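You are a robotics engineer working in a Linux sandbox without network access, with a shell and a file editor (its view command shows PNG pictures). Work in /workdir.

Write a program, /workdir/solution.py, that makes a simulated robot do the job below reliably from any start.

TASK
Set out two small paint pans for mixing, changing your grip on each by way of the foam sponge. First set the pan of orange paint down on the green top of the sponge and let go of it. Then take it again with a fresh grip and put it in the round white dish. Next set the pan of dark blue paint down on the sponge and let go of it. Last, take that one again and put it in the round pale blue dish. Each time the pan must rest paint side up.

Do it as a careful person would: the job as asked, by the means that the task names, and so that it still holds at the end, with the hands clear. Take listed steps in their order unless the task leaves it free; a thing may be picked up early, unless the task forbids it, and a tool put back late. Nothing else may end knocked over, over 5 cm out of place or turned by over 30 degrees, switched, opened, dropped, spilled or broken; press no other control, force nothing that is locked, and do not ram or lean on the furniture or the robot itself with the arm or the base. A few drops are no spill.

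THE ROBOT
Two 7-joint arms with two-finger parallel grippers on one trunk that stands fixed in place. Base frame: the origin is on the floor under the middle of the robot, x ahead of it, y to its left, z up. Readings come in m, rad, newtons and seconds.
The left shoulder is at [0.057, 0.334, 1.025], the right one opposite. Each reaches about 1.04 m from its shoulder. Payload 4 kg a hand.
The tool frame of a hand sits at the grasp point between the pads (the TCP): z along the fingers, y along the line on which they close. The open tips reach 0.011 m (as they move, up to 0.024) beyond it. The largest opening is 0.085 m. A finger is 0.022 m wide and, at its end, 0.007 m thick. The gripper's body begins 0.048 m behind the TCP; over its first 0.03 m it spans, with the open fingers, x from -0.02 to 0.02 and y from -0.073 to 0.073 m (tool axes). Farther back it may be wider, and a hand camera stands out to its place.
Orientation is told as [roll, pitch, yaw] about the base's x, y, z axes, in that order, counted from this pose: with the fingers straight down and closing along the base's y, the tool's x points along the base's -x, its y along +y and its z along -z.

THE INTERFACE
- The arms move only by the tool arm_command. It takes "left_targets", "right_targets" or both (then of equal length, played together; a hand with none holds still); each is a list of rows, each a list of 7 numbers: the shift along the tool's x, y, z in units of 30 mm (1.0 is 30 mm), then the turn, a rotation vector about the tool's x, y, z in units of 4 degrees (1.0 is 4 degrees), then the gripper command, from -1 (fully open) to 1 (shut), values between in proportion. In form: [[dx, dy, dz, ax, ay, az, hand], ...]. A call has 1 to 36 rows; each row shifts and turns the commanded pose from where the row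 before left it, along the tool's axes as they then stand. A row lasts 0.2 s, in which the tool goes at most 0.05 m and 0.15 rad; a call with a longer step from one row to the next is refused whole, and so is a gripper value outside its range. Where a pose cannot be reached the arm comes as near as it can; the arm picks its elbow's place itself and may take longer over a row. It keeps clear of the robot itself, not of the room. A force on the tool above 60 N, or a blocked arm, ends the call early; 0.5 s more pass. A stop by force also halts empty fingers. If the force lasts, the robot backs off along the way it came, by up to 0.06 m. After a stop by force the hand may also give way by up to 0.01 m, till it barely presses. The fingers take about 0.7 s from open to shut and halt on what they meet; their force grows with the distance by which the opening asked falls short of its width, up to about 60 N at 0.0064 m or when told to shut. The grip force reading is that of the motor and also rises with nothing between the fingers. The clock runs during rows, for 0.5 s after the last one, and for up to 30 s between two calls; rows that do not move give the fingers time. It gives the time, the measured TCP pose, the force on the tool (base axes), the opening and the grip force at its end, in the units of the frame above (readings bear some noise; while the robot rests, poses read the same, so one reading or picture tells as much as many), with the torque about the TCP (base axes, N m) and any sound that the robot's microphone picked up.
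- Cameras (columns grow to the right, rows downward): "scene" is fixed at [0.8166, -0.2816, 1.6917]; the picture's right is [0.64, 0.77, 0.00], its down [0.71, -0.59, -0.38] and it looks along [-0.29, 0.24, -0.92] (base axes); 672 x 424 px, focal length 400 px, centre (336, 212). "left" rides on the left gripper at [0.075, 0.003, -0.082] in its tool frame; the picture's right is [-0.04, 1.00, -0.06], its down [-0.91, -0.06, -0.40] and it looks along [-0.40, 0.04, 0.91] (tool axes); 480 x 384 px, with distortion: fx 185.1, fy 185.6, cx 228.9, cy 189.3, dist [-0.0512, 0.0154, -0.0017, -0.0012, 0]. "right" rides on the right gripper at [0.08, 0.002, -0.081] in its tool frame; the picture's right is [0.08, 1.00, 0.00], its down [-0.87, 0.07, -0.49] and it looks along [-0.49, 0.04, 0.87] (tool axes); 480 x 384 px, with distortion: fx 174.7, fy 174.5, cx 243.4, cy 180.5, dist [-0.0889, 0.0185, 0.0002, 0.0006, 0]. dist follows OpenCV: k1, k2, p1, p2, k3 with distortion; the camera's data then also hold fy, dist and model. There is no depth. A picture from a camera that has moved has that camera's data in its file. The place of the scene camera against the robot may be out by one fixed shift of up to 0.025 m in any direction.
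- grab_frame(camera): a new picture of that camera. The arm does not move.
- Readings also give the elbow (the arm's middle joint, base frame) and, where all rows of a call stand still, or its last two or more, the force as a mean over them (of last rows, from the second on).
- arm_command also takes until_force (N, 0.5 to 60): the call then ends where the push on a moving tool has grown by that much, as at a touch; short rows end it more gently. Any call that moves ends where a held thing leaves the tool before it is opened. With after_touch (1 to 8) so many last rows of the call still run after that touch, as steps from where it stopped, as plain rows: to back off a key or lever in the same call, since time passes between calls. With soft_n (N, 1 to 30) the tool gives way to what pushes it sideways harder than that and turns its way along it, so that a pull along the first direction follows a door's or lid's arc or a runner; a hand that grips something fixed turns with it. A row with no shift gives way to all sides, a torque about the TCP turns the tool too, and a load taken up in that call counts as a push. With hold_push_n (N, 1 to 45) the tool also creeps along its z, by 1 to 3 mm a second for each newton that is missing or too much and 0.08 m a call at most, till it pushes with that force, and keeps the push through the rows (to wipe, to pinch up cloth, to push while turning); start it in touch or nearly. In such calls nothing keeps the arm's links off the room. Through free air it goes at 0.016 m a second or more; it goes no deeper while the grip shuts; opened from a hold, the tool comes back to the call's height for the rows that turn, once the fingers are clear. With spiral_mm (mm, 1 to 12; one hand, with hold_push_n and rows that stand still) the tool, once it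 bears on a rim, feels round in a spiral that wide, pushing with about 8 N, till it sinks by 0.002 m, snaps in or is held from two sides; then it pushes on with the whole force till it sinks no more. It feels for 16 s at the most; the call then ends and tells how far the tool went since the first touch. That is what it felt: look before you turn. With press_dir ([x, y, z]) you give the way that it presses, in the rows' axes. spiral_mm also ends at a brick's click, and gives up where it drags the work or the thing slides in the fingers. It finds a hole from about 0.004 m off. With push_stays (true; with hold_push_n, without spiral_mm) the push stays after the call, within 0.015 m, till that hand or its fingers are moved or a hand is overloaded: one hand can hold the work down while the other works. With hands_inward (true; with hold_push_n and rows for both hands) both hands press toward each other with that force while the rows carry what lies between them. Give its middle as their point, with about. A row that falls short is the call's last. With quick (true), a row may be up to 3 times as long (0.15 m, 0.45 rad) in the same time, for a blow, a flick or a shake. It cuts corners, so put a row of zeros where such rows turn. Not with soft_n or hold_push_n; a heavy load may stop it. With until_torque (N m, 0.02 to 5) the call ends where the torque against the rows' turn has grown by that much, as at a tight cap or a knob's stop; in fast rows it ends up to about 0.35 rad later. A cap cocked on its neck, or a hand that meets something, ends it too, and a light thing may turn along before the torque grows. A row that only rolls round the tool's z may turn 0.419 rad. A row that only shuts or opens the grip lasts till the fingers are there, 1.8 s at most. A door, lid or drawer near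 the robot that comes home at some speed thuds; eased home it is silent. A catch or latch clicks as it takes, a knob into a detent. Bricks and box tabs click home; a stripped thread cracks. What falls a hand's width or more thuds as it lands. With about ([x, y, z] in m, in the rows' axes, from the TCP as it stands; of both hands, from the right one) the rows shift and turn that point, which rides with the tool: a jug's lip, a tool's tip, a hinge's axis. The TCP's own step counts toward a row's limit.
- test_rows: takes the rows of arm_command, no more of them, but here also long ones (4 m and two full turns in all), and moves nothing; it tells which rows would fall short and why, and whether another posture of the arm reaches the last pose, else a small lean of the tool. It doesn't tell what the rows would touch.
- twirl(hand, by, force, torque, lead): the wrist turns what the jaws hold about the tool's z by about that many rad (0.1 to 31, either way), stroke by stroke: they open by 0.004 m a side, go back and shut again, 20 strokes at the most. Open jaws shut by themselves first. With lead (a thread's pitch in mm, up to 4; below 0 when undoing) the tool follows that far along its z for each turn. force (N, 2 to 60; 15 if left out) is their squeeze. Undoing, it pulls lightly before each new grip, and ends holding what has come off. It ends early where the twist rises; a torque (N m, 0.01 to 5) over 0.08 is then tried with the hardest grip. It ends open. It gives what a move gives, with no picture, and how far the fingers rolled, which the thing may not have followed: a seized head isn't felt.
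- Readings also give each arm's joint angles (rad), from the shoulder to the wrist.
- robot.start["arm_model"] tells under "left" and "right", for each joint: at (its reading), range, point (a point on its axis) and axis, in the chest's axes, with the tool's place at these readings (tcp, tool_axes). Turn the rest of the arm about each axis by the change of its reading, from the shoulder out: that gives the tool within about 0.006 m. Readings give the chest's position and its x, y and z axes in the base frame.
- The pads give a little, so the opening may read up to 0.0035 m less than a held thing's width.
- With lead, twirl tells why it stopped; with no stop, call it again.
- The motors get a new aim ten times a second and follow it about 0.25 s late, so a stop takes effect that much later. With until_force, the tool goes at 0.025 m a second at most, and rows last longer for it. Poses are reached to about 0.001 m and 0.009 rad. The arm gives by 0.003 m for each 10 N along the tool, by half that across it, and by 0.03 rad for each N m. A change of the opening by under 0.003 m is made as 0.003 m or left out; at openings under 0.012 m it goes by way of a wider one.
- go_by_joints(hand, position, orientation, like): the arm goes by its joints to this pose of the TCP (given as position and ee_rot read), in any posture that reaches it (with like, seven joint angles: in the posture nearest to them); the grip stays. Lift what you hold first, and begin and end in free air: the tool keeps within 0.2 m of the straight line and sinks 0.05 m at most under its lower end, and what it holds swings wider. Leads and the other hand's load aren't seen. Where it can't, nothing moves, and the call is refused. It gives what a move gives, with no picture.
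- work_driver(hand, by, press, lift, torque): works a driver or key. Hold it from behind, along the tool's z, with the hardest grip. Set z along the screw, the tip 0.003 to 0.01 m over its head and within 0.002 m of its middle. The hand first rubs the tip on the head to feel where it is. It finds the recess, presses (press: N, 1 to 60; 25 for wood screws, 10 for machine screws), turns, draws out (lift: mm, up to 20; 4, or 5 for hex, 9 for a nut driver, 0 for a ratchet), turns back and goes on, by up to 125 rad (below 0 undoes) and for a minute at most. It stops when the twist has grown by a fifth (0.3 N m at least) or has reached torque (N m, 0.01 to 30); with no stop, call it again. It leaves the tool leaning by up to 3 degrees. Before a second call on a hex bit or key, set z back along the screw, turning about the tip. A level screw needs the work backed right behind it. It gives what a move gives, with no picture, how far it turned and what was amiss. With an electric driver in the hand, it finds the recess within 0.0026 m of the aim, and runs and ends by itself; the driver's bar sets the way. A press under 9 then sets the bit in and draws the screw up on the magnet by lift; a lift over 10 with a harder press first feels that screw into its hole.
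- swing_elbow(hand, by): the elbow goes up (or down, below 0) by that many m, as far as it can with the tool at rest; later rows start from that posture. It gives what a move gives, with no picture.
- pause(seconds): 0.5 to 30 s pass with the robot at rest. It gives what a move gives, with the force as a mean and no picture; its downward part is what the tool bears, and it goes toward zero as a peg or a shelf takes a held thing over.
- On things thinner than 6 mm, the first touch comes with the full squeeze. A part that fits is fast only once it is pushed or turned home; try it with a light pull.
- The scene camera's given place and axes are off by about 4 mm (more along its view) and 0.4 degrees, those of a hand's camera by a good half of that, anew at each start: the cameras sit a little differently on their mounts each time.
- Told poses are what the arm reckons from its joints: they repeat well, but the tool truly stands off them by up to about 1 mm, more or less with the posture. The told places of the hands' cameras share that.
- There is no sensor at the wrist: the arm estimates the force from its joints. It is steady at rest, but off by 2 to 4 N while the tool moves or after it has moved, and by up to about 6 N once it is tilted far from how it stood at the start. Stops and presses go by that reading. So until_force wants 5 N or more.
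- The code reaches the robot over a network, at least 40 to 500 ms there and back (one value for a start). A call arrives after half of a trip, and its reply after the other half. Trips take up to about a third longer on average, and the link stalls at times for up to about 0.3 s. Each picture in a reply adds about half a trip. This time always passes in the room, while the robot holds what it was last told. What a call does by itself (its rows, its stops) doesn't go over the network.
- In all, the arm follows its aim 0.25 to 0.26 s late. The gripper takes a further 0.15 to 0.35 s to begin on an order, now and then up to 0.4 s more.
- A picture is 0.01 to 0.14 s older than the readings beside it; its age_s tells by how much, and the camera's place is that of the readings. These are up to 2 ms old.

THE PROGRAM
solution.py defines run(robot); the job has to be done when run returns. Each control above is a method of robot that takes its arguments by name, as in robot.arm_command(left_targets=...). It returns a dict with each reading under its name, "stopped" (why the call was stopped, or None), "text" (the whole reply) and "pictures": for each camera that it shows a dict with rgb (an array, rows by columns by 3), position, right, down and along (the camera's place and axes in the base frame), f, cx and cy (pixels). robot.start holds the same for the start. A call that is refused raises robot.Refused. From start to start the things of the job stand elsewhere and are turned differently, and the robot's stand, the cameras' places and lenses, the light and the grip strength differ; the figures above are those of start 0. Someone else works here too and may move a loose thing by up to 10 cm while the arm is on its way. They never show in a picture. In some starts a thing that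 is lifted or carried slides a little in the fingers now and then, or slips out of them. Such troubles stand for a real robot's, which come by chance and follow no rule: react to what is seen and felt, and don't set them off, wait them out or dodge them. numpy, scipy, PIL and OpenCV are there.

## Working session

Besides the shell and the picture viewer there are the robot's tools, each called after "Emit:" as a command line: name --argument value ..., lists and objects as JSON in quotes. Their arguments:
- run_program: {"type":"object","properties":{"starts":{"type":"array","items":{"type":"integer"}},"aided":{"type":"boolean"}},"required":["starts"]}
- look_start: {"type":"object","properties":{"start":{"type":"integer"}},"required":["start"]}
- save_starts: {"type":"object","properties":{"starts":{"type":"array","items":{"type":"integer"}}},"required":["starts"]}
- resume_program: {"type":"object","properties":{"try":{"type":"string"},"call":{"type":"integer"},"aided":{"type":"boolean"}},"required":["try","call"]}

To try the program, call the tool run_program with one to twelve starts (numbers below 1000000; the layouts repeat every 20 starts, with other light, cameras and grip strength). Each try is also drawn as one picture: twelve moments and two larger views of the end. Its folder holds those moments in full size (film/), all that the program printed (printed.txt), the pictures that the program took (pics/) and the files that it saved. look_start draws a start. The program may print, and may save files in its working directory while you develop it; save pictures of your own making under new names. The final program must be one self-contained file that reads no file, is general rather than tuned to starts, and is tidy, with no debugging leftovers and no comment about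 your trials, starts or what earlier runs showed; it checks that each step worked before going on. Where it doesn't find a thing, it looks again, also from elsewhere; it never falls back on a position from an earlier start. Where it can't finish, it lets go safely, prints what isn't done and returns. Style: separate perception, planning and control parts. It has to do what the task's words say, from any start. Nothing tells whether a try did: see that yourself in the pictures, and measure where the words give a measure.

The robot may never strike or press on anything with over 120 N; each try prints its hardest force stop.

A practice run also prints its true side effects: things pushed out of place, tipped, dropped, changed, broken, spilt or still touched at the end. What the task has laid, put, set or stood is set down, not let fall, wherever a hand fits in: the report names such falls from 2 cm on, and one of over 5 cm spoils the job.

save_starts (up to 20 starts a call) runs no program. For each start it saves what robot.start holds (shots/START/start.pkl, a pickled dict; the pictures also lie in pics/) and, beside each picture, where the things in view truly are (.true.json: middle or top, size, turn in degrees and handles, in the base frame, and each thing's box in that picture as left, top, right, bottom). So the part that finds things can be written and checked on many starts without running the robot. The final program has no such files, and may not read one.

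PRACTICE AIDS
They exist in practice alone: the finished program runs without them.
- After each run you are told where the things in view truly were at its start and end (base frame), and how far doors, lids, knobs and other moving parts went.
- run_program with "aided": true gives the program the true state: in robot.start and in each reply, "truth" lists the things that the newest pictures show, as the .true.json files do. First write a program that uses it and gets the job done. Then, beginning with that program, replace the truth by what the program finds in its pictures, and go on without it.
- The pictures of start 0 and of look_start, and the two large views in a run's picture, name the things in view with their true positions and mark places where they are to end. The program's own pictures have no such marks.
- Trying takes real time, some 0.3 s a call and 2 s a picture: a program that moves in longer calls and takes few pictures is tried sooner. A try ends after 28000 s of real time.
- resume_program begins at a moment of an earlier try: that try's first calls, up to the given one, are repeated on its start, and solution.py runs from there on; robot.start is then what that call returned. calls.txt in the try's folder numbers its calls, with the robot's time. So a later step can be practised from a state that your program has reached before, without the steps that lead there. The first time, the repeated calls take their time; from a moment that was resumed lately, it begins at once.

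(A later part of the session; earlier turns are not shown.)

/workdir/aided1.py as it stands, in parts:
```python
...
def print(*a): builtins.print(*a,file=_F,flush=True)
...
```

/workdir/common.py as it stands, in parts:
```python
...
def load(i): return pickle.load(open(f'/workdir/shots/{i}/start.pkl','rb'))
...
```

```bash
cd /workdir && cat parts/c_planning.py parts/d_control.py
```

```text
# ----------------------------------------------------------------------------------------------
# Planning
# ----------------------------------------------------------------------------------------------

HOVER = 0.10        # height of the tips over a pan for the first close look
GRIP_LEVEL = 0.0015  # height of the tips over the pan's foot
SPARE = 0.022       # how much wider than the pan the fingers open, where there is room
LEAST_SPARE = 0.012
WRIST = 0.31        # distance of the wrist behind the TCP
REACH = 0.718       # distance of the wrist from the shoulder with the elbow still well bent
MAX_ROLL = 2.5      # how far the last joint turns the camera from the outward direction
HEADINGS = np.radians(np.arange(-150, 151, 15))
LEANS = np.radians([0, 8, 15, 22, 30, 38, 45])

# Balls that enclose the hand, its camera and the wrist: centres in the tool frame, and radii.
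HAND_BALLS = np.array([
    [0, 0.02, 0.01, 0.016], [0, 0.03, -0.012, 0.016], [0, 0.042, -0.04, 0.02],
    [0, -0.02, 0.01, 0.016], [0, -0.03, -0.012, 0.016], [0, -0.042, -0.04, 0.02],
    [0, 0.05, -0.065, 0.022], [0.058, 0.03, -0.152, 0.02], [0.08, 0, -0.102, 0.026],
    [0, -0.05, -0.065, 0.022], [0.058, -0.03, -0.152, 0.02], [-0.035, 0, -0.1, 0.027],
    [0, 0, -0.11, 0.043], [0, 0, -0.16, 0.045], [0, 0, -0.21, 0.047], [0, 0, -0.26, 0.05],
    [0, 0, -0.31, 0.06]])

# Points on a finger's outside: across the pad, outward from the pad, and back from the tip.
FINGER_POINTS = np.array([[across * wide, out, back] for across in (-1, 0, 1) for wide, out, back
                          in ((0.011, 0.0, 0.0), (0.011, 0.008, 0.0), (0.013, 0.015, 0.02),
                              (0.019, 0.032, 0.038))])

# Poses of the left hand, with heights over the table. Those of the right are their mirror images.
PARK = (0.50, 0.44, 0.28, 0.0, 0.26)
LOOKOUTS = ((0.62, 0.26, 0.28, 0.0, 0.26), (0.50, 0.17, 0.28, 0.0, 0.2),
            (0.62, 0.42, 0.28, -0.8, 0.3))


def station(hand, pose, table):
    side = 1 if hand == "left" else -1
    return raised(np.multiply(pose, [1, side, 1, side, 1]), table)


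def pose_table(point, headings, leans):
    """The poses at a point for all leans (first index) and headings (second index)."""
    return np.stack(np.broadcast_arrays(*point, headings, np.reshape(leans, (-1, 1))), -1)


@dataclass(frozen=True)
class Grip:
    """How a pan is taken (endwise: by its two ends), and the heading meant for setting it down."""
    hand: str
    endwise: bool
    heading: float
    lean: float
    spare: float
    end_heading: float

    def span(self, pan):
        return pan.length if self.endwise else pan.width

    def pose(self, pan):
        heading = self.heading + wrap(pan.yaw + self.endwise * np.pi / 2 - self.heading, np.pi)
        return np.array([pan.x, pan.y, pan.z - PAN_SIZE[2] + GRIP_LEVEL, heading, self.lean])


class Planner:
    """Chooses grips and routes that are within reach and keep clear of what is on the table."""

    def __init__(self, layout, shoulders):
        self.layout, self.shoulders = layout, shoulders
        self.carry_height = layout.level("sponge") + 0.011
        cells = level_grid(WORK_AREA, layout.table, CELL)
        heights = layout.heights * (layout.heights > 0.025) * (self._inland(cells) > 0.03)
        for face in layout.things.values():
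            heights[face.outside(cells) < np.where(heights < 0.08, 0.035, 0.005)] = 0
        solid = np.arange(0, TALLEST + 0.12, CELL) < heights[..., None]
        self.distances = np.ones(solid.shape)
        if solid.any():
            self.distances = ndimage.distance_transform_edt(~solid, CELL) - 0.015

    def _inland(self, points):
        """How far points lie behind the table's front edge."""
        return points[..., 0] - self.layout.edge[0] - self.layout.edge[1] * points[..., 1]

    def _cost(self, hand, poses):
        """How awkward poses are for the arm, and how near they bring it to other things."""
        tcp, axes = tool_frame(poses)
        wrist = tcp - WRIST * axes[..., 2] - self.shoulders[hand]
        reach = np.linalg.norm(wrist, axis=-1)
        roll = np.abs(poses[..., 3] - np.arctan2(wrist[..., 1], wrist[..., 0]))
        balls = tcp[..., None, :] + HAND_BALLS[:, :3] @ np.swapaxes(axes, -1, -2)
        cells = (balls - [WORK_AREA[0], WORK_AREA[2], self.layout.table]) / CELL
        gaps = ndimage.map_coordinates(self.distances, np.moveaxis(cells, -1, 0), order=1,
                                       mode="nearest") - HAND_BALLS[:, 3]
        return (1e6 * ((reach > REACH) | (roll > MAX_ROLL)) + 0.3 * roll ** 2
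                + (np.maximum(reach - REACH + 0.04, 0) / 0.03) ** 2
                + (np.maximum(0.025 - gaps.min(-1), 0) / 0.01) ** 2)

    def _site_cost(self, hand, poses):
        """The cost of coming down to poses and lifting a pan from them."""
        lifted = raised(poses, self.carry_height - poses[..., 2])
        way = np.stack([poses, lifted, drawn_back(poses, HOVER / 2), drawn_back(poses, HOVER)])
        return self._cost(hand, way).max(0) + ((poses[..., 4] - 0.05) / 0.3) ** 2

    def _finger_room(self, name, poses, openings):
        """The gap that the open fingers leave to the low things around a pan."""
        tcp, axes = tool_frame(poses)
        across, out, back = FINGER_POINTS.T
        local = np.concatenate([np.stack(np.broadcast_arrays(
            across, side * (openings[:, None] / 2 + out), TIP - back), -1) for side in (-1, 1)], 1)
        points = tcp[..., None, :] + local @ np.swapaxes(axes, -1, -2)
        support = self.layout.support(self.layout.things[name].xy)
        room = np.ones(poses.shape[:-1])
        for other, face in self.layout.things.items():
            beside, above = face.outside(points), points[..., 2] - face.z
            if other == support and other in DISHES:
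                room = np.minimum(room, np.maximum(above / 2 - beside, above).min(-1))
            elif other not in (name, support):
                room = np.minimum(room, np.maximum(beside, above).min(-1))
        return room

    def _resting_point(self, support):
        return (*self.layout.things[support].xy, self.layout.level(support) + GRIP_LEVEL)

    def _grips(self, name, pan, goal, former):
        """The grips that can bring a pan to a goal, as (cost, grip), the best first."""
        headings, endwise = wrap(pan.yaw + np.arange(4) * np.pi / 2), np.arange(4) % 2 == 1
        starts = pose_table((pan.x, pan.y, pan.z - PAN_SIZE[2] + GRIP_LEVEL), headings, LEANS)
        ends = pose_table(self._resting_point(goal), HEADINGS, LEANS)
        room = self._finger_room(name, starts, np.where(endwise, pan.length, pan.width) + SPARE)
        options = []
        for hand in HANDS:
            taking = self._site_cost(hand, starts) + (np.maximum(0.008 - room, 0) / 0.003) ** 2
            taking += endwise * (1.0 if goal in DISHES else 0.2)
            if former is not None and former.hand == hand:
                taking += 6.0 * (endwise == former.endwise)
            costs = (taking[:, :, None] + self._site_cost(hand, ends)[:, None, :]
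                     + 0.2 * np.abs(HEADINGS - headings[:, None]))
            for side, end in np.argwhere(costs.min(0) < 1e6):
                lean = costs[:, side, end].argmin()
                spare = np.clip(SPARE + 2 * (room[lean, side] - 0.005), LEAST_SPARE, SPARE)
                options.append((costs[lean, side, end], Grip(hand, endwise[side], headings[side],
                                                             LEANS[lean], spare, HEADINGS[end])))
        return sorted(options, key=lambda option: option[0])

    def grip(self, name, goal, former=None, then=None):
        """The best grip or None: unlike the former, and leaving the pan well placed to go on."""
        pan = self.layout.things[name]

        def total(option):
            cost, grip = option
            if then is None:
                return cost
            x, y, z = self._resting_point(goal)
            placed = replace(pan, x=x, y=y, z=z - GRIP_LEVEL + PAN_SIZE[2],
                             yaw=grip.end_heading + grip.endwise * np.pi / 2)
            return cost + min((c for c, _ in self._grips(name, placed, then, grip)), default=1e3)

        return min(self._grips(name, pan, goal, former)[:60], key=total, default=(0, None))[1]

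    def landing(self, grip, goal):
        """The pose in which the held pan rests in the middle of the goal."""
        poses = pose_table(self._resting_point(goal), HEADINGS, grip.lean)[0]
        costs = self._site_cost(grip.hand, poses) + 3 * np.abs(HEADINGS - grip.end_heading)
        if costs.min() >= 1e6:
            raise Hitch(f"the {goal} is out of reach with this grip")
        return poses[costs.argmin()]

    def route(self, hand, start, end, loaded):
        """Poses that lead from start to end. A pan is kept low, and over the bare table."""
        sideways = direction(np.arctan2(*(end - start)[1::-1]) + np.pi / 2)[:2]
        routes = []
        for part, aside, up, turn in product((0.5, 0.25, 0.0), np.arange(-5, 6) * 0.03,
                                             (0.0, 0.05, 0.12, 0.2), np.arange(-2, 3) * 0.7):
            detour, share = np.r_[aside * sideways, up, turn, 0.0], part * (end - start)
            routes.append([start, start + share + detour, end - share + detour, end])
        routes = np.array(routes)
        legs = np.diff(routes, axis=1)
        poses = routes[:, :-1, None] + legs[:, :, None] * np.linspace(0.1, 1, 10)[:, None]
        costs = 1 + self._cost(hand, poses)
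        if loaded:
            costs += np.maximum(poses[..., 2] - self.carry_height, 0) / 0.004
            costs += np.clip((0.035 - self._inland(poses)) / 0.01, 0, 4) ** 2
            costs += sum(self.layout.things[dish].outside(poses) < 0.015 for dish in DISHES)
        lengths = np.linalg.norm(legs * [1, 1, 1, 0.08, 0.08], axis=-1)
        return routes[(costs.mean(-1) * lengths).sum(-1).argmin(), 1:]


# ----------------------------------------------------------------------------------------------
# Control
# ----------------------------------------------------------------------------------------------

FAST, CARRY, SLOW, FEEL = 0.035, 0.02, 0.012, 0.0013  # distances per row
TURN_PER_ROW = 0.13
MAX_ROWS = 36
TOUCH_FORCE = 6.0


class Arms:
    """Moves the hands through poses, works their fingers and takes pictures."""

    def __init__(self, robot):
        self.robot, self.readings = robot, robot.start
        self.openings = dict.fromkeys(HANDS, MAX_OPENING)
        self.shoulders, self.headings = {}, {}
        for hand in HANDS:
            model = robot.start["arm_model"][hand]
            self.shoulders[hand] = np.add(model["point"][1], robot.start["chest position"])
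            # Headings are counted so that going to 0 unwinds the last joint.
            self.headings[hand] = np.pi * np.sign(model["at"][6] * model["axis"][6][2])

    def frame(self, hand):
        turn = Rotation.from_euler("xyz", self.readings[f"{hand}_ee_rot"]).as_matrix()
        return np.array(self.readings[f"{hand}_position"]), turn @ np.diag([-1.0, 1.0, -1.0])

    def pose(self, hand):
        tcp, axes = self.frame(hand)
        last = self.headings[hand]
        heading = last + wrap(np.arctan2(axes[0, 1], -axes[1, 1]) - last)
        lean = np.arctan2(axes[2, 0], -axes[2, 2])
        return np.r_[tcp - tool_frame([0, 0, 0, heading, lean])[0], heading, lean]

    def width(self, hand):
        return self.readings[f"{hand}_gripper_width"]

    def holding(self, hand):
        return (self.readings[f"{hand}_grip_force"] > 6
                and self.width(hand) > self.openings[hand] + 0.0005)

    def view(self, camera, picture):
        if camera not in HANDS:
            return View(picture)
        return View(picture, (*self.frame(camera), self.width(camera), self.holding(camera)))

    def look(self, camera):
        return self.view(camera, self.robot.grab_frame(camera=camera)["pictures"][camera])

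    def _steps(self, hand, way, speed):
        steps = [self.pose(hand)]
        for pose in way:
            change = pose - steps[-1]
            count = max(np.linalg.norm(change[:3]) / speed,
                        np.linalg.norm(change[3:]) / TURN_PER_ROW)
            steps.extend(np.linspace(steps[-1], pose, int(np.ceil(count - 1e-6)) + 1)[1:])
        return steps[1:] or steps

    def _row(self, hand, shift=(0, 0, 0), turn=(0, 0, 0)):
        fingers = 1 - 2 * self.openings[hand] / MAX_OPENING
        return np.r_[np.divide(shift, 0.03), np.degrees(turn) / 4, fingers].tolist()

    def _rows(self, hand, steps):
        tcp, axes = self.frame(hand)
        rows = []
        for next_tcp, next_axes in map(tool_frame, steps):
            rows.append(self._row(hand, axes.T @ (next_tcp - tcp),
                                  Rotation.from_matrix(axes.T @ next_axes).as_rotvec()))
            tcp, axes = next_tcp, next_axes
        return rows

    def _play(self, ways, speed, **options):
        """Takes each hand through its poses. Returns why the robot stopped early, or None."""
        steps = {hand: self._steps(hand, way, speed) for hand, way in ways.items()}
        count = max(map(len, steps.values()))
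        for first in range(0, count, MAX_ROWS):
            parts = {hand: (own + own[-1:] * count)[first:min(first + MAX_ROWS, count)]
                     for hand, own in steps.items()}
            rows = {f"{hand}_targets": self._rows(hand, part) for hand, part in parts.items()}
            self.readings = self.robot.arm_command(**rows, **options)
            for hand, part in parts.items():
                passed = np.array(part)[:, 3]
                self.headings[hand] = (passed.min() + passed.max()) / 2
                self.headings[hand] = self.pose(hand)[3]
            if self.readings["stopped"]:
                return self.readings["stopped"]
            for hand, part in parts.items():
                if np.any(np.abs(self.pose(hand) - part[-1]) > [0.01, 0.01, 0.01, 0.08, 0.08]):
                    raise Hitch(f"the {hand} hand fell short of its pose")
        return None

    def move(self, ways, speed):
        stopped = self._play(ways, speed)
        if stopped:
            raise Hitch(stopped)

    def lower(self, hand, pose):
        """Goes slowly to a pose. Returns whether the hand met something on the way."""
        return self._play({hand: [pose]}, FEEL, until_force=TOUCH_FORCE) is not None

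    def touch_down(self, hand, pose):
        """Goes down toward a pose till it bears on something hard, twice at the same height."""
        height = np.inf
        for _ in range(6):
            if not self.lower(hand, pose):
                break
            if height - self.pose(hand)[2] < 0.0015:
                return
            height = self.pose(hand)[2]
        raise Hitch("no firm ground was felt")

    def tip_height(self, hand):
        pose = self.pose(hand)
        return pose[2] + (TIP - tip_reach(self.width(hand))) * np.cos(pose[4])

    def set_opening(self, hand, opening):
        self.openings[hand] = opening
        self.readings = self.robot.arm_command(**{f"{hand}_targets": [self._row(hand)]})

    def grasp(self, hand, span):
        """Shuts the fingers gently on a thing of about that span. Returns whether they hold it."""
        for squeeze in (0.0035, 0.0065):
            self.set_opening(hand, max(span - squeeze, 0.012))
            if self.holding(hand):
                return abs(self.width(hand) - span) < 0.005
        return False
```

```bash
cd /workdir && cat parts/e_job.py; cat build.sh devfoot.py devfault.py summ.py
```

```text
# ----------------------------------------------------------------------------------------------
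# The job
# ----------------------------------------------------------------------------------------------

ATTEMPTS = 10  # for each step


class Job:
    """Does the steps in their order, checks each, and tries again where one goes wrong."""

    def __init__(self, robot):
        self.arms = Arms(robot)
        self.start_views = {camera: self.arms.view(camera, picture)
                            for camera, picture in robot.start["pictures"].items()}
        table = min(self.arms.pose(hand)[2] for hand in HANDS) - 0.2
        sponge = find_sponge(list(self.start_views.values()), table + SPONGE_SIZE[2])
        self.layout = Layout(table if sponge is None else sponge.z - SPONGE_SIZE[2])
        self.hand = HANDS[0]
        self.taken_from = None
        self.open_steps = [(pan, goal) for pan, dish in STEPS for goal in ("sponge", dish)]

    def do(self):
        self.survey(SUPPORTS + tuple(pan for pan, _ in STEPS))
        for pan, dish in STEPS:
            grip = self.bring(pan, "sponge", then=dish)
            self.bring(pan, dish, former=grip)
        for _ in range(3):
            self.park(self.hand)
            self.find(DISHES + tuple(pan for pan, _ in STEPS))
            self.open_steps = [step for step in STEPS if not self.rests(*step)]
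            if not self.open_steps:
                return
            self.bring(*self.open_steps[0])

    def planner(self):
        return Planner(self.layout, self.arms.shoulders)

    def rests(self, name, support):
        return self.layout.things[support].outside(self.layout.things[name].xy) < -0.015

    def look(self, camera):
        view = self.arms.look(camera)
        return view if camera in HANDS else view.shifted(self.layout.scene_shift)

    def survey(self, names):
        """Looks over the whole table, from one lookout after another, till the things are found."""
        earlier, self.start_views = self.start_views, {}
        hand_views, scene_views = [], [earlier.pop("scene")] if earlier else []
        for lookout in LOOKOUTS:
            ways = {}
            for hand in HANDS:
                here, there = self.arms.pose(hand), station(hand, lookout, self.layout.table)
                if self.layout.edge is None:
                    ways[hand] = [np.r_[here[:2], there[2], (here[3:] + there[3:]) / 2], there]
                else:
                    ways[hand] = self.planner().route(hand, here, there, loaded=False)
                self.arms.openings[hand] = MAX_OPENING
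            self.arms.move(ways, FAST)
            hand_views += [self.arms.look(hand) for hand in HANDS]
            scene_views.append(self.arms.look("scene"))
            missing = set(names) - self.layout.survey(hand_views, scene_views, earlier.values())
            if not missing:
                return
        raise Failure("not found: " + ", ".join(sorted(missing)))

    def spot(self, names):
        """Looks for things with one camera after another. Returns those that none of them shows."""
        for camera in (self.hand, "scene", HANDS[self.hand == HANDS[0]]):
            if names:
                view = self.look(camera)
                names = [name for name in names if not self.layout.track(view, name)]
        return names

    def find(self, names):
        missing = self.spot(names)
        if missing:
            self.survey(missing)

    def travel(self, hand, pose):
        loaded = self.arms.holding(hand)
        route = self.planner().route(hand, self.arms.pose(hand), pose, loaded)
        self.arms.move({hand: route}, CARRY if loaded else FAST)

    def park(self, hand):
        pose = station(hand, PARK, self.layout.table)
        if np.linalg.norm((self.arms.pose(hand) - pose)[:3]) > 0.03:
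            self.travel(hand, pose)

    def bring(self, name, goal, former=None, then=None):
        """Sets a pan down on a goal and lets go of it. Returns the grip that did it."""
        for _ in range(ATTEMPTS):
            try:
                grip = self.planner().grip(name, goal, former, then)
                if grip is None and goal == "sponge":
                    raise Failure(f"no hand reaches both the {name} and the sponge")
                if grip is None:
                    former = self.bring(name, "sponge", then=goal)
                    continue
                self.take(name, grip)
                self.set_down(name, self.carry(name, grip, goal))
                self.find([goal, name])
                if not self.rests(name, goal):
                    raise Hitch(f"the {name} does not rest on the {goal}")
                self.open_steps = [step for step in self.open_steps if step != (name, goal)]
                return grip
            except Hitch as hitch:
                print(f"Bringing the {name} to the {goal}: {hitch}")
                self.let_go()
                self.find(SUPPORTS + (name,))
        raise Failure(f"the {name} did not get to the {goal} in {ATTEMPTS} attempts")

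    def aim(self, name, grip):
        """Looks at the pan from close by. Returns the pose for gripping it, if it is in place."""
        before, view = self.layout.things[name], self.look(self.hand)
        if not self.layout.track(view, name):
            self.layout.disproved.append((name, before))
            raise Hitch(f"the {name} is not where it was seen")
        pan = self.layout.things[name]
        if pan.gap(before) > 0.015 or abs(wrap(pan.yaw - before.yaw, np.pi)) > 0.3:
            raise Hitch(f"the {name} lies otherwise than it was seen")
        return grip.pose(pan)

    def take(self, name, grip):
        arms, layout, hand = self.arms, self.layout, grip.hand
        self.park(HANDS[hand == HANDS[0]])
        self.hand = hand
        arms.openings[hand] = grip.span(layout.things[name]) + SPARE
        self.travel(hand, drawn_back(grip.pose(layout.things[name]), HOVER))
        arms.move({hand: [raised(self.aim(name, grip), 0.028)]}, CARRY)
        pose = self.aim(name, grip)
        arms.openings[hand] = grip.span(layout.things[name]) + grip.spare
        arms.move({hand: [raised(pose, 0.022)]}, SLOW)
        support = layout.support(pose)
        if support == "sponge":
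            arms.lower(hand, pose)
        else:
            arms.touch_down(hand, raised(pose, -0.022))
            error = arms.tip_height(hand) - layout.level(support)
            layout.set_table(layout.table + error)
            arms.move({hand: [raised(pose, error + 0.001)]}, SLOW)
        pose = self.aim(name, grip)
        arms.move({hand: [pose]}, SLOW / 3)
        self.taken_from = name, pose
        if not arms.grasp(hand, grip.span(layout.things[name])):
            raise Hitch(f"the fingers did not get the {name}")

    def carry_to(self, name, pose):
        """Lifts the held pan just clear of the sponge and the dishes, and takes it over a pose."""
        here, height = self.arms.pose(self.hand), self.planner().carry_height
        try:
            if here[2] < height - 0.005:
                self.arms.move({self.hand: [raised(here, height - here[2])]}, SLOW)
            if self.arms.holding(self.hand):
                self.travel(self.hand, raised(pose, height - pose[2]))
        finally:
            x, y = self.arms.pose(self.hand)[:2]
            self.layout.things[name] = replace(self.layout.things[name], x=x, y=y)
        if not self.arms.holding(self.hand):
            raise Hitch(f"the {name} has slipped out")

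    def carry(self, name, grip, goal):
        """Takes the held pan over the goal, also if that is moved. Returns the pose to land in."""
        for _ in range(4):
            before = self.layout.things[goal]
            self.carry_to(name, self.planner().landing(grip, goal))
            if self.spot([goal]):
                raise Hitch(f"the {goal} is not where it was seen")
            if self.layout.things[goal].gap(before) < 0.012:
                return self.planner().landing(grip, goal)
        raise Hitch(f"the {goal} does not stay in one place")

    def set_down(self, name, pose):
        """Lowers the held pan, by touch except on the soft sponge, lets go and draws back."""
        arms, hand = self.arms, self.hand
        arms.move({hand: [np.r_[pose[:2], arms.pose(hand)[2], pose[3:]], raised(pose, 0.01)]}, SLOW)
        if self.layout.support(pose) == "sponge":
            arms.lower(hand, pose)
        else:
            arms.touch_down(hand, raised(pose, -0.012))
        if not arms.holding(hand):
            raise Hitch(f"the {name} has slipped out")
        self.release()

    def release(self):
        arms, hand = self.arms, self.hand
        arms.set_opening(hand, min(arms.width(hand) + LEAST_SPARE, MAX_OPENING))
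        self.draw_back()

    def draw_back(self):
        pose = self.arms.pose(self.hand)
        rise = self.layout.table + HOVER - pose[2]
        if rise > 0.02:
            self.arms.move({self.hand: [raised(pose, 0.02), drawn_back(pose, rise)]}, CARRY)

    def let_go(self):
        """Puts a held pan back where it was taken, and brings the hand clear of the table."""
        if not self.arms.holding(self.hand):
            return self.draw_back()
        name, pose = self.taken_from
        if np.linalg.norm((self.arms.pose(self.hand) - pose)[:3]) < 0.005:
            return self.release()
        try:
            self.carry_to(name, pose)
            self.set_down(name, pose)
        except Hitch:
            if self.arms.holding(self.hand):
                pose = self.arms.pose(self.hand)
                self.arms.lower(self.hand, raised(pose, self.layout.table - pose[2]))
            self.release()


def run(robot):
    job = Job(robot)
    for part in (job.do, job.let_go, lambda: job.park(job.hand)):
        try:
            part()
        except (Failure, Hitch, robot.Refused) as trouble:
            print(f"Stopped: {trouble}")
    for pan, goal in job.open_steps:
        print(f"Not done: setting the {pan} down on the {goal}")
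#!/bin/bash
cd /workdir; cat parts/[a-e]_*.py > solution.py
[ "$1" = dev ] && cat devfoot.py >> solution.py
[ -n "$2" ] && { echo "FAULTS = $2"; cat devfault.py; } >> solution.py
python3 -c "import solution"; awk 'length>100{print FILENAME": "FNR}' parts/*.py; wc -l solution.py


import pickle as _pickle, time as _time, traceback as _tb, sys as _sys
_run = run
class _Rec:
    def __init__(s, r):
        s._r = r; s.start = r.start; s.Refused = r.Refused; s.log = [('start', r.start)]; s.f = open('out.txt', 'w')
    def say(s, *a): print(*a, file=s.f, flush=True)
    def _tag(s):
        fr = _sys._getframe(2); names = []; job = None
        while fr:
            if isinstance(fr.f_locals.get('self'), Job): names.append(fr.f_code.co_name); job = fr.f_locals['self']
            fr = fr.f_back
        return '<'.join(n for n in names if n not in ('look', 'do')), job
    def _truth(s, st):
        return [(t['name'][:4], t['centre'], t['yaw'], t['tilt']) for t in st.get('truth', []) if t['name'] in ('gamboge pan', 'ultramarine pan')]
    def arm_command(s, **k):
        st = s._r.arm_command(**k); tag, job = s._tag(); s.log.append((tag, st))
        for h in HANDS:
            if h + '_targets' in k:
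                s.say(len(s.log) - 1, tag, h, 't', st['t'], 'n', len(k[h + '_targets']), st[h + '_position'], np.round(st[h + '_ee_rot'], 2), 'F', st[h + '_ft_force'], 'w', st[h + '_gripper_width'], 'gf', st[h + '_grip_force'], (st['stopped'] or '')[:70], [l for l in st['text'].split('\n') if 'reach' in l] or '', s._truth(st) or '')
        return st
    def grab_frame(s, camera):
        st = s._r.grab_frame(camera=camera); tag, job = s._tag()
        s.log.append(('pic %s %s' % (tag, camera), st, dict(table=job.layout.table, edge=job.layout.edge, shift=job.layout.scene_shift, things={n: vars(f) for n, f in job.layout.things.items()})))
        s.say(len(s.log) - 1, 'pic', tag, camera, 'table %.4f' % job.layout.table)
        return st
    def __getattr__(s, n): return getattr(s._r, n)
def run(robot):
    rec = _Rec(robot)
    tr, gr, sv = Layout.track, Planner.grip, Layout.survey
    fm = lambda f: np.round([f.x, f.y, f.z, f.yaw, f.length, f.width], 4).tolist()
    def track(self, view, name):
        r = tr(self, view, name); rec.say('     track', name, r and fm(self.things[name])); return r
    def grip(self, *a):
        g = gr(self, *a); rec.say('PLAN', a[:2], g.hand, 'endwise' if g.endwise else 'sides', np.degrees([g.heading, g.end_heading, g.lean]).round(), round(g.spare, 3)); return g
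    def survey(self, *a):
        r = sv(self, *a); rec.say('SURVEY', self.table, self.edge, self.scene_shift, {n: fm(self.things[n]) for n in r}); return r
    Layout.track, Planner.grip, Layout.survey = track, grip, survey
    try: _run(rec)
    finally:
        Layout.track, Planner.grip, Layout.survey = tr, gr, sv
        for e in rec.log:
            for p in e[1]['pictures'].values(): p['rgb'] = cv2.imencode('.png', p['rgb'])[1]
        _pickle.dump(rec.log, open('log.pkl', 'wb'))


_rng = np.random.default_rng()
_budget = dict(FAULTS)
_travel, _carry = Job.travel, Job.carry
def _ftravel(self, hand, pose):
    a, L = self.arms, self.layout
    if a.holding(hand) and _budget.get('drop', 0) > 0 and _rng.random() < .55 and L.support(pose) != 'table':
        route = self.planner().route(hand, a.pose(hand), pose, True)
        steps = np.array(a._steps(hand, route, .004))
        d = np.min([L.things[n].outside(steps) for n in SUPPORTS], 0)
        ks = np.flatnonzero((d > -.03) & (d < .012))
        if len(ks):
            k = _rng.choice(ks); _budget['drop'] -= 1
            a.move({hand: steps[:k + 1][::-5][::-1]}, CARRY)
            print('FAULT: drop %.0f mm off %s' % (1e3 * d[k], min(SUPPORTS, key=lambda n: L.things[n].outside(steps[k]))))
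            a.set_opening(hand, a.width(hand) + .008)
            return
    return _travel(self, hand, pose)
def _fcarry(self, name, grip, goal):
    if _budget.get('ghost', 0) > 0 and _rng.random() < .7 and goal in SUPPORTS:
        f = self.layout.things[goal]; P = self.planner()
        for _ in range(50):
            t = _rng.uniform(0, 7); r = _rng.uniform(.02, .1); g = replace(f, x=f.x + r * np.cos(t), y=f.y + r * np.sin(t), yaw=f.yaw + _rng.uniform(-.1, .1))
            if P._inland(g.xy) > .04 and g.x < .79 and all(g.gap(self.layout.things[n]) > .1 for n in SUPPORTS if n != goal):
                self.layout.things[goal] = g; _budget['ghost'] -= 1; print('FAULT: ghost %s %.0f mm at %.0f' % (goal, 1e3 * r, np.degrees(t))); break
    return _carry(self, name, grip, goal)
Job.travel, Job.carry = _ftravel, _fcarry
import sys,glob,pickle,numpy as np,os
from dev import HAND_BALLS,Rotation
for d in sorted(sum([glob.glob(f'runs/{a}*') for a in sys.argv[1:]],[])):
    pr=[l.split(': ',1)[-1].replace('the ','')[:60] for l in open(d+'/printed.txt').read().strip().split('\n') if l]
    if not os.path.exists(d+'/log.pkl'): print(d[5:],pr); continue
    log=pickle.load(open(d+'/log.pkl','rb')); T={}; tilt=0; gaps=[]; gf=[]; cl=(1,''); jm=9; moved=[]; first={}
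    for e in log:
        for t in e[1].get('truth',[]):
            if t['name'] in('kitchen roll','measuring jug','brush pot'): T.setdefault(t['name'],t)
    prev=None
    for i,e in enumerate(log):
        tag,st=e[:2]; old=dict(T)
        for t in st.get('truth',[]):
            T[t['name']]=t
            if t['name'] in('gamboge pan','ultramarine pan'): tilt=max(tilt,t['tilt'])
            elif t['name']!='mixing dish':
                f=first.setdefault(t['name'],t)
                if np.linalg.norm(np.subtract(f['centre'],t['centre']))>.004: moved.append((i,t['name'])); first[t['name']]=t
        if 'left_position' not in st: continue
        for h in('left','right'):
            R=Rotation.from_euler('xyz',st[h+'_ee_rot']).as_matrix()@np.diag([-1.,1,-1]); c=st[h+'_position']+HAND_BALLS[:,:3]@R.T
            rng=np.array(log[0][1]['arm_model'][h]['range']); q=np.array(st[h+'_joint angles'])
            if i: jm=min(jm,(q-rng[:,0]).min(),(rng[:,1]-q).min())
            for n,r in [('kitchen roll',.056),('measuring jug',.06),('brush pot',.04)]:
                if n in T:
                    t=T[n]; top=t.get('top_z') or t['foot_top_z'][1]
                    cl=min(cl,((np.hypot(np.maximum(0,np.linalg.norm(c[:,:2]-t['centre'][:2],axis=-1)-r),np.maximum(0,c[:,2]-top))-HAND_BALLS[:,3]).min(),n[-4:]))
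            if prev and prev[h+'_grip_force']>6 and st[h+'_grip_force']<6 and 'release' in tag:
                gf.append(round(prev[h+'_grip_force']))
                if 'sponge' in T:
                    n=min(['gamboge pan','ultramarine pan'],key=lambda n:np.linalg.norm(np.subtract(T[n]['centre'],st[h+'_position'])))
                    gaps.append(round(1e3*(old[n]['centre'][2]-T[n]['centre'][2])))
        prev=st
    print(d[5:],'tilt',tilt,'drop',gaps,'gf',gf,'clear %.0f%s'%(1e3*cl[0],cl[1]),'jm %.2f'%jm,moved or '',pr or '')
```

```bash
cd /workdir && cat dev.py common.py; python3 summ.py 009; ls runs/009_start22; cut -c1-330 runs/009_start22/out.txt | tail -75
```

```text
from common import *
import glob,time,sys,os
exec(''.join(open(f).read() for f in sorted(glob.glob('/workdir/parts/[a-e]_*.py'))))
def frames(d):
    """yields (tag, camera, View, truth dict, readings)"""
    log=loadlog(d); st=None; T={}; out=[]
    for e in log:
        t,s=e[0],e[1]
        if 'left_position' in s: st=s
        for th in s.get('truth',[]):
            n=th['name']
            if n=='mixing dish':
                if 'dishes' not in T or len(T['dishes'])<2: T['dishes']=sorted(T.get('dishes',[])+[th],key=lambda t:-t['centre'][1])
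            else: T[{'gamboge pan':'orange pan','ultramarine pan':'blue pan','permanent rose pan':'rose pan'}.get(n,n)]=th
        for c,p in s.get('pictures',{}).items():
            out.append((t,c,mkview(p,c,st),dict(T),st))
    return out
def mkview(p,c,st):
    hand=None
    if c!='scene':
        hand=(np.array(st[c+'_position']),Rotation.from_euler('xyz',st[c+'_ee_rot']).as_matrix()@np.diag([-1.,1,-1]),st[c+'_gripper_width'],st[c+'_grip_force']>8)
    return View(p,hand)
import json,pickle,numpy as np,cv2
def load(i): return pickle.load(open(f'/workdir/shots/{i}/start.pkl','rb'))
def truth(i):
    T={}
    for c in ['scene','left','right']:
        for t in json.load(open(f'/workdir/shots/{i}/pics/000_{c}.true.json'))['things']:
            T.setdefault((t['name'],tuple(t['centre'])),t)
    return list(T.values())
def loadlog(d):
    log=pickle.load(open(f'{d}/log.pkl','rb'))
    for e in log:
        for p in e[1].get('pictures',{}).values():
            if p['rgb'].ndim<3: p['rgb']=cv2.imdecode(p['rgb'],1)
    return log
def sheet(ims,cols,path='/tmp/a.png',scale=1,labels=None):
    h=max(i.shape[0] for i in ims); w=max(i.shape[1] for i in ims); rows=-(-len(ims)//cols)
    o=np.zeros((rows*h,cols*w,3),np.uint8)
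    for k,i in enumerate(ims):
        if i.ndim==2: i=np.dstack([i]*3)
        o[k//cols*h:k//cols*h+i.shape[0],k%cols*w:k%cols*w+i.shape[1]]=i
    o=cv2.resize(o,None,fx=scale,fy=scale,interpolation=cv2.INTER_AREA if scale<1 else cv2.INTER_CUBIC)
    for k,l in enumerate(labels or []): cv2.putText(o,str(l),(int(k%cols*w*scale)+3,int(k//cols*h*scale)+13),0,.45,(0,255,255),1)
    cv2.imwrite(path,o[...,::-1])
009_start22 tilt 180 drop [-9, 0, 0] gf [31, 32, 22] clear -6roll jm 0.76 [(155, 'kitchen roll'), (155, 'test paper')] ['drop -19 mm off sponge', 'orange pan has slipped out', 'ghost sponge 59 mm at 366', 'sponge is not where it was seen', 'ghost sponge 99 mm at 38', 'drop -9 mm off sponge', 'orange pan has slipped out', 'ghost sponge 30 mm at 292', 'drop -29 mm off sponge', 'orange pan has slipped out', 'drop -16 mm off sponge', 'orange pan has slipped out', 'stopped in row 7 (left hand): held thing left tool; commande', 'blue pan is not where it was seen', 'blue pan is not where it was seen', 'not found: blue pan', 'setting blue pan down on sponge', 'setting blue pan down on blue dish']
009_start23 tilt 180 drop [0, 0] gf [17, 17] clear 59roll jm 0.51  ['ghost white dish 21 mm at 259', 'drop -22 mm off sponge', 'orange pan has slipped out', 'ghost white dish 42 mm at 241', 'ghost sponge 38 mm at 400', 'stopped in row 6 (left hand): held thing left tool; commande', 'not found: blue pan', 'setting blue pan down on sponge', 'setting blue pan down on blue dish']
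009_start24 tilt 90 drop [0, 0] gf [32, 29] clear 149 jug jm 0.56  ['ghost sponge 45 mm at 374', 'sponge is out of reach with this grip', 'ghost sponge 40 mm at 276', 'sponge is out of reach with this grip', 'ghost sponge 37 mm at 66', 'drop 3 mm off sponge', 'orange pan has slipped out', 'not found: orange pan', 'setting orange pan down on sponge', 'setting orange pan down on white dish', 'setting blue pan down on sponge', 'setting blue pan down on blue dish']
009_start26 tilt 2 drop [1, 1, 0, -1, 0] gf [22, 19, 25, 17, 25] clear 117 jug jm 0.67  ['ghost sponge 67 mm at 277', 'sponge is not where it was seen', 'ghost sponge 46 mm at 376', 'drop -29 mm off sponge', 'orange pan has slipped out', 'ghost sponge 28 mm at 313', 'drop -19 mm off sponge', 'orange pan has slipped out', 'drop -27 mm off sponge', 'orange pan has slipped out', 'drop -30 mm off sponge', 'orange pan has slipped out']
009_start27 tilt 180 drop [] gf [] clear 86roll jm 0.74  ['orange pan is not where it was seen', 'orange pan is not where it was seen', 'orange pan is not where it was seen', 'ghost sponge 28 mm at 237', 'drop -17 mm off sponge', 'orange pan has slipped out', 'orange pan is not where it was seen', 'not found: orange pan', 'setting orange pan down on sponge', 'setting orange pan down on white dish', 'setting blue pan down on sponge', 'setting blue pan down on blue dish']
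009_start28 tilt 50 drop [0] gf [24] clear 174roll jm 0.56  ['ghost sponge 34 mm at 181', 'drop 8 mm off sponge', 'orange pan has slipped out', 'ghost sponge 83 mm at 351', 'sponge is out of reach with this grip', 'ghost sponge 44 mm at 46', 'drop -21 mm off sponge', 'orange pan has slipped out', 'orange pan is not where it was seen', 'not found: orange pan', 'setting orange pan down on sponge', 'setting orange pan down on white dish', 'setting blue pan down on sponge', 'setting blue pan down on blue dish']
calls.txt
film
film.png
log.pkl
out.txt
pics
printed.txt
solution.py
141 travel<_ftravel<carry_to<carry<_fcarry<bring left t 201.3 n 15 [0.6641, 0.2546, 0.7751] [-0.    0.26  2.67] F [-0.4, -0.7, 1.7] w 0.0248 gf 0.1 stopped in row 7 (left hand): the held thing left the tool; the comman  [('gamb', [0.734, -0.007, 0.717], 105.0, 0), ('ultr', [0.667, 0.28, 0.713], 1.0, 180)]
142 draw_back<let_go<bring left t 202.7 n 4 [0.6501, 0.2622, 0.8348] [-0.    0.26  2.67] F [-0.5, 0.8, 0.0] w 0.0243 gf 0.0   [('gamb', [0.734, -0.007, 0.717], 105.0, 0), ('ultr', [0.667, 0.28, 0.713], 1.0, 180)]
143 pic spot<find<bring left table 0.7088
     track sponge [0.6069, 0.1092, 0.7381, 1.1781, 0.0859, 0.059]
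     track white dish False
     track blue dish False
     track blue pan False
144 pic spot<find<bring scene table 0.7088
     track white dish [0.7339, -0.0064, 0.7318, 0.0, 0.0867, 0.089]
     track blue dish [0.7344, -0.1447, 0.7318, 0.0, 0.0864, 0.089]
     track blue pan False
145 pic spot<find<bring right table 0.7088
     track blue pan False
146 survey<find<bring left t 205.8 n 7 [0.6171, 0.2599, 1.0154] [0.   0.26 3.14] F [0.0, -1.0, 2.1] w 0.0853 gf 0.1   [('gamb', [0.734, -0.007, 0.717], 105.0, 0), ('ultr', [0.667, 0.28, 0.713], 1.0, 180)]
146 survey<find<bring right t 205.8 n 7 [0.6174, -0.2595, 1.0141] [0.   0.26 3.14] F [-2.0, 0.4, 0.2] w 0.0853 gf 0.1   [('gamb', [0.734, -0.007, 0.717], 105.0, 0), ('ultr', [0.667, 0.28, 0.713], 1.0, 180)]
147 pic survey<find<bring left table 0.7088
148 pic survey<find<bring right table 0.7088
149 pic survey<find<bring scene table 0.7088
SURVEY 0.7087794462220538 (np.float64(0.5700000000000002), np.float64(-0.07399999999999984)) [ 0.006  0.003 -0.006] {'sponge': [0.6069, 0.1113, 0.739, 1.1659, 0.0859, 0.0586], 'blue dish': [0.7342, -0.1424, 0.7318, 0.0, 0.0885, 0.089], 'rose pan': [0.7655, 0.2414, 0.7181, 0.3185, 0.0266, 0.0161], 'white dish': [0.7339, -0.0052, 
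150 survey<find<bring left t 210.1 n 7 [0.4976, 0.1693, 1.014] [-0.01  0.2   3.14] F [0.0, -1.0, 1.5] w 0.0853 gf 0.0   [('gamb', [0.734, -0.007, 0.717], 105.0, 0), ('ultr', [0.667, 0.28, 0.713], 1.0, 180)]
150 survey<find<bring right t 210.1 n 7 [0.4967, -0.171, 1.0148] [ 0.    0.21 -3.14] F [-0.3, 0.5, -0.4] w 0.0853 gf 0.0   [('gamb', [0.734, -0.007, 0.717], 105.0, 0), ('ultr', [0.667, 0.28, 0.713], 1.0, 180)]
151 pic survey<find<bring left table 0.7088
152 pic survey<find<bring right table 0.7088
153 pic survey<find<bring scene table 0.7088
SURVEY 0.7087794462220538 (np.float64(0.5700000000000002), np.float64(-0.07399999999999984)) [ 0.006  0.003 -0.006] {'rose pan': [0.7655, 0.2414, 0.7181, 0.3185, 0.0266, 0.0161], 'sponge': [0.6071, 0.11, 0.7395, 1.176, 0.0873, 0.0582], 'blue dish': [0.7342, -0.1424, 0.7318, 0.0, 0.0885, 0.089], 'blue pan': [0.913, 0.2307, 0.7181
PLAN ('blue pan', 'sponge') left endwise [-25. -30.  38.] 0.022
154 travel<_ftravel<park<take<bring right t 216.6 n 8 [0.4971, -0.4385, 1.0141] [-0.    0.26  3.14] F [-0.3, 1.6, 0.4] w 0.0853 gf 0.0   [('gamb', [0.734, -0.007, 0.717], 105.0, 0), ('ultr', [0.667, 0.28, 0.713], 1.0, 180)]
155 travel<_ftravel<take<bring left t 220.4 n 12 [0.8344, 0.2654, 0.8346] [0.   0.66 2.7 ] F [-0.1, -0.1, 0.1] w 0.0473 gf 0.0   [('gamb', [0.734, -0.007, 0.717], 105.0, 0), ('ultr', [0.667, 0.28, 0.713], 1.0, 180)]
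156 pic aim<take<bring left table 0.7088
     track blue pan False
157 pic spot<find<bring left table 0.7088
     track sponge False
     track white dish False
     track blue dish False
     track blue pan False
158 pic spot<find<bring scene table 0.7088
     track sponge [0.6067, 0.1114, 0.7395, 1.1691, 0.0859, 0.0576]
     track white dish [0.7339, -0.0064, 0.7318, 0.0, 0.0866, 0.089]
     track blue dish [0.7344, -0.1447, 0.7318, 0.0, 0.0865, 0.089]
     track blue pan [0.9128, 0.2304, 0.7181, 1.1968, 0.0248, 0.017]
PLAN ('blue pan', 'sponge') left endwise [-21. -30.  38.] 0.022
159 travel<_ftravel<take<bring left t 222.2 n 1 [0.8329, 0.2633, 0.8355] [0.01 0.66 2.77] F [-0.5, -1.0, -1.2] w 0.0473 gf 0.0   [('gamb', [0.734, -0.007, 0.717], 105.0, 0), ('ultr', [0.667, 0.28, 0.713], 1.0, 180)]
160 pic aim<take<bring left table 0.7088
     track blue pan False
161 pic spot<find<bring left table 0.7088
     track sponge False
     track white dish False
     track blue dish False
     track blue pan False
162 pic spot<find<bring scene table 0.7088
     track sponge [0.6066, 0.1113, 0.7395, 1.1679, 0.0859, 0.0574]
     track white dish [0.7339, -0.0064, 0.7318, 0.0, 0.0867, 0.089]
     track blue dish [0.7344, -0.1447, 0.7318, 0.0, 0.0864, 0.089]
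     track blue pan False
163 pic spot<find<bring right table 0.7088
     track blue pan False
164 survey<find<bring left t 226.8 n 10 [0.6164, 0.2596, 1.0143] [-0.    0.26  3.14] F [-1.3, -0.3, 1.0] w 0.0853 gf 0.0   [('gamb', [0.734, -0.007, 0.717], 105.0, 0), ('ultr', [0.667, 0.28, 0.713], 1.0, 180)]
164 survey<find<bring right t 226.8 n 10 [0.6158, -0.2611, 1.0141] [ 0.    0.26 -3.14] F [-0.1, -0.2, 1.0] w 0.0853 gf 0.1   [('gamb', [0.734, -0.007, 0.717], 105.0, 0), ('ultr', [0.667, 0.28, 0.713], 1.0, 180)]
165 pic survey<find<bring left table 0.7088
166 pic survey<find<bring right table 0.7088
167 pic survey<find<bring scene table 0.7088
SURVEY 0.7087794462220538 (np.float64(0.5700000000000002), np.float64(-0.07399999999999984)) [ 0.006  0.003 -0.006] {'sponge': [0.607, 0.1109, 0.7393, 1.1526, 0.0868, 0.0583], 'blue dish': [0.7341, -0.1425, 0.7318, 0.0, 0.0886, 0.089], 'rose pan': [0.7655, 0.2414, 0.7181, 0.3235, 0.0264, 0.0162], 'white dish': [0.7338, -0.0051, 
168 survey<find<bring left t 231.1 n 7 [0.4976, 0.1694, 1.0139] [-0.01  0.21 -3.14] F [0.5, -1.9, 2.1] w 0.0853 gf 0.2   [('gamb', [0.734, -0.007, 0.717], 105.0, 0), ('ultr', [0.667, 0.28, 0.713], 1.0, 180)]
168 survey<find<bring right t 231.1 n 7 [0.4979, -0.17, 1.0147] [-0.    0.21 -3.14] F [0.5, 1.3, 0.2] w 0.0853 gf 0.1   [('gamb', [0.734, -0.007, 0.717], 105.0, 0), ('ultr', [0.667, 0.28, 0.713], 1.0, 180)]
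169 pic survey<find<bring left table 0.7088
170 pic survey<find<bring right table 0.7088
171 pic survey<find<bring scene table 0.7088
SURVEY 0.7087794462220538 (np.float64(0.5700000000000002), np.float64(-0.07399999999999984)) [ 0.006  0.003 -0.006] {'sponge': [0.6069, 0.1105, 0.7393, 1.176, 0.0869, 0.058], 'blue dish': [0.7341, -0.1425, 0.7318, 0.0, 0.0886, 0.089], 'rose pan': [0.7655, 0.2414, 0.7181, 0.3235, 0.0264, 0.0162], 'white dish': [0.7338, -0.0051, 0
172 survey<find<bring left t 237.0 n 8 [0.6183, 0.4222, 1.0118] [0.01 0.3  2.34] F [-1.4, -0.4, 1.2] w 0.0853 gf 0.0   [('gamb', [0.734, -0.007, 0.717], 105.0, 0), ('ultr', [0.667, 0.28, 0.713], 1.0, 180)]
172 survey<find<bring right t 237.0 n 8 [0.617, -0.423, 1.0146] [-0.    0.3  -2.35] F [0.9, 0.7, -1.1] w 0.0853 gf 0.0   [('gamb', [0.734, -0.007, 0.717], 105.0, 0), ('ultr', [0.667, 0.28, 0.713], 1.0, 180)]
173 pic survey<find<bring left table 0.7088
174 pic survey<find<bring right table 0.7088
175 pic survey<find<bring scene table 0.7088
SURVEY 0.7087794462220538 (np.float64(0.5700000000000002), np.float64(-0.07399999999999984)) [ 0.006  0.003 -0.006] {'sponge': [0.6069, 0.1105, 0.7393, 1.176, 0.0869, 0.058], 'blue dish': [0.7341, -0.1425, 0.7318, 0.0, 0.0886, 0.089], 'rose pan': [0.7655, 0.2414, 0.7181, 0.3235, 0.0264, 0.0162], 'white dish': [0.7338, -0.0051, 0
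176 travel<_ftravel<park left t 243.9 n 7 [0.4968, 0.4393, 1.0161] [ 0.    0.26 -3.14] F [0.0, -1.4, 0.5] w 0.0853 gf 0.0   [('gamb', [0.734, -0.007, 0.717], 105.0, 0), ('ultr', [0.667, 0.28, 0.713], 1.0, 180)]
```

```bash
cd /workdir && cat > slips.py <<'E'
import glob,pickle,os,numpy as np,sys
for d in sorted(glob.glob('runs/*')):
    if not os.path.exists(d+'/log.pkl'): continue
    if len(sys.argv)>1 and not any(d.startswith('runs/'+a) for a in sys.argv[1:]): continue
    try: log=pickle.load(open(d+'/log.pkl','rb'))
    except Exception as e: continue
    prev=None
    for i,e in enumerate(log):
        st=e[1]
        if 'left_position' not in st: continue
        if st.get('stopped') and 'held thing' in st['stopped']:
            h='left' if 'left hand' in st['stopped'] else 'right'
            tr=lambda s:[(t['name'][:4],t['centre'],t['yaw'],t['tilt']) for t in s.get('truth',[]) if t['name'] in('gamboge pan','ultramarine pan') and np.linalg.norm(np.subtract(t['centre'],s[h+'_position']))<.15]
            print(d,i,e[0],st['stopped'][:22]); print('   before',prev['t'],prev[h+'_position'],prev[h+'_ee_rot'],prev[h+'_gripper_width'],prev[h+'_grip_force'],tr(prev)); print('   after ',st['t'],st[h+'_position'],st[h+'_ee_rot'],st[h+'_gripper_width'],tr(st))
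        prev=st
E
python3 slips.py; grep -c . runs/*/calls.txt | head -3; grep -l "held thing" runs/*/*.txt | head -20
```

```text
runs/005_start0 19 lift left stopped in row 4 (left
   before 23.4 [0.6307, 0.3266, 0.7471] [-0.007, 0.145, 2.826] 0.0185 27.5 [('gamb', [0.632, 0.326, 0.725], 72.0, 0), ('ultr', [0.642, 0.416, 0.725], -96.0, 0)]
   after  24.6 [0.6301, 0.3269, 0.795] [0.0, 0.143, 2.827] 0.0137 [('gamb', [0.631, 0.324, 0.725], 73.0, 0), ('ultr', [0.642, 0.416, 0.725], -96.0, 0)]
runs/006_start9 51 lift left stopped in row 4 (left
   before 64.2 [0.6651, 0.2995, 0.7992] [0.0, 0.14, -2.985] 0.0196 28.2 [('ultr', [0.667, 0.3, 0.778], 99.0, 0)]
   after  65.5 [0.6653, 0.2997, 0.8484] [0.0, 0.141, -2.984] 0.0156 [('ultr', [0.666, 0.304, 0.778], 89.0, 0)]
runs/008_start0 73 travel<carry_to<carry<bring stopped in row 23 (rig
   before 108.9 [0.599, 0.1944, 0.7916] [0.0, 0.265, -2.586] 0.0185 28.8 [('ultr', [0.599, 0.195, 0.769], -58.0, 0)]
   after  113.9 [0.6501, -0.2498, 0.7923] [0.0, 0.262, -2.82] 0.0123 [('ultr', [0.647, -0.213, 0.725], -64.0, 0)]
runs/009_start22 141 travel<_ftravel<carry_to<carry<_fcarry<bring stopped in row 7 (left
   before 199.3 [0.6673, 0.3703, 0.7749] [0.002, 0.262, 1.857] 0.0284 32.0 [('ultr', [0.668, 0.367, 0.751], 106.0, 0)]
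   after  201.3 [0.6641, 0.2546, 0.7751] [-0.001, 0.262, 2.669] 0.0248 [('ultr', [0.667, 0.28, 0.713], 1.0, 180)]
runs/009_start23 74 _ftravel<carry_to<carry<_fcarry<bring stopped in row 6 (left
   before 106.4 [0.7543, 0.3619, 0.8803] [0.006, 0.136, -3.097] 0.032 17.2 [('ultr', [0.756, 0.362, 0.857], 2.0, 1)]
   after  108.0 [0.6791, 0.3003, 0.8794] [-0.005, 0.14, -3.028] 0.0288 [('ultr', [0.704, 0.329, 0.813], -131.0, 180)]
runs/003_start0/calls.txt:31
runs/004_start19/calls.txt:19
runs/005_start0/calls.txt:94
runs/005_start0/printed.txt
runs/006_start9/out.txt
runs/008_start0/out.txt
runs/008_start0/printed.txt
runs/009_start22/out.txt
runs/009_start22/printed.txt
runs/009_start23/out.txt
runs/009_start23/printed.txt
```

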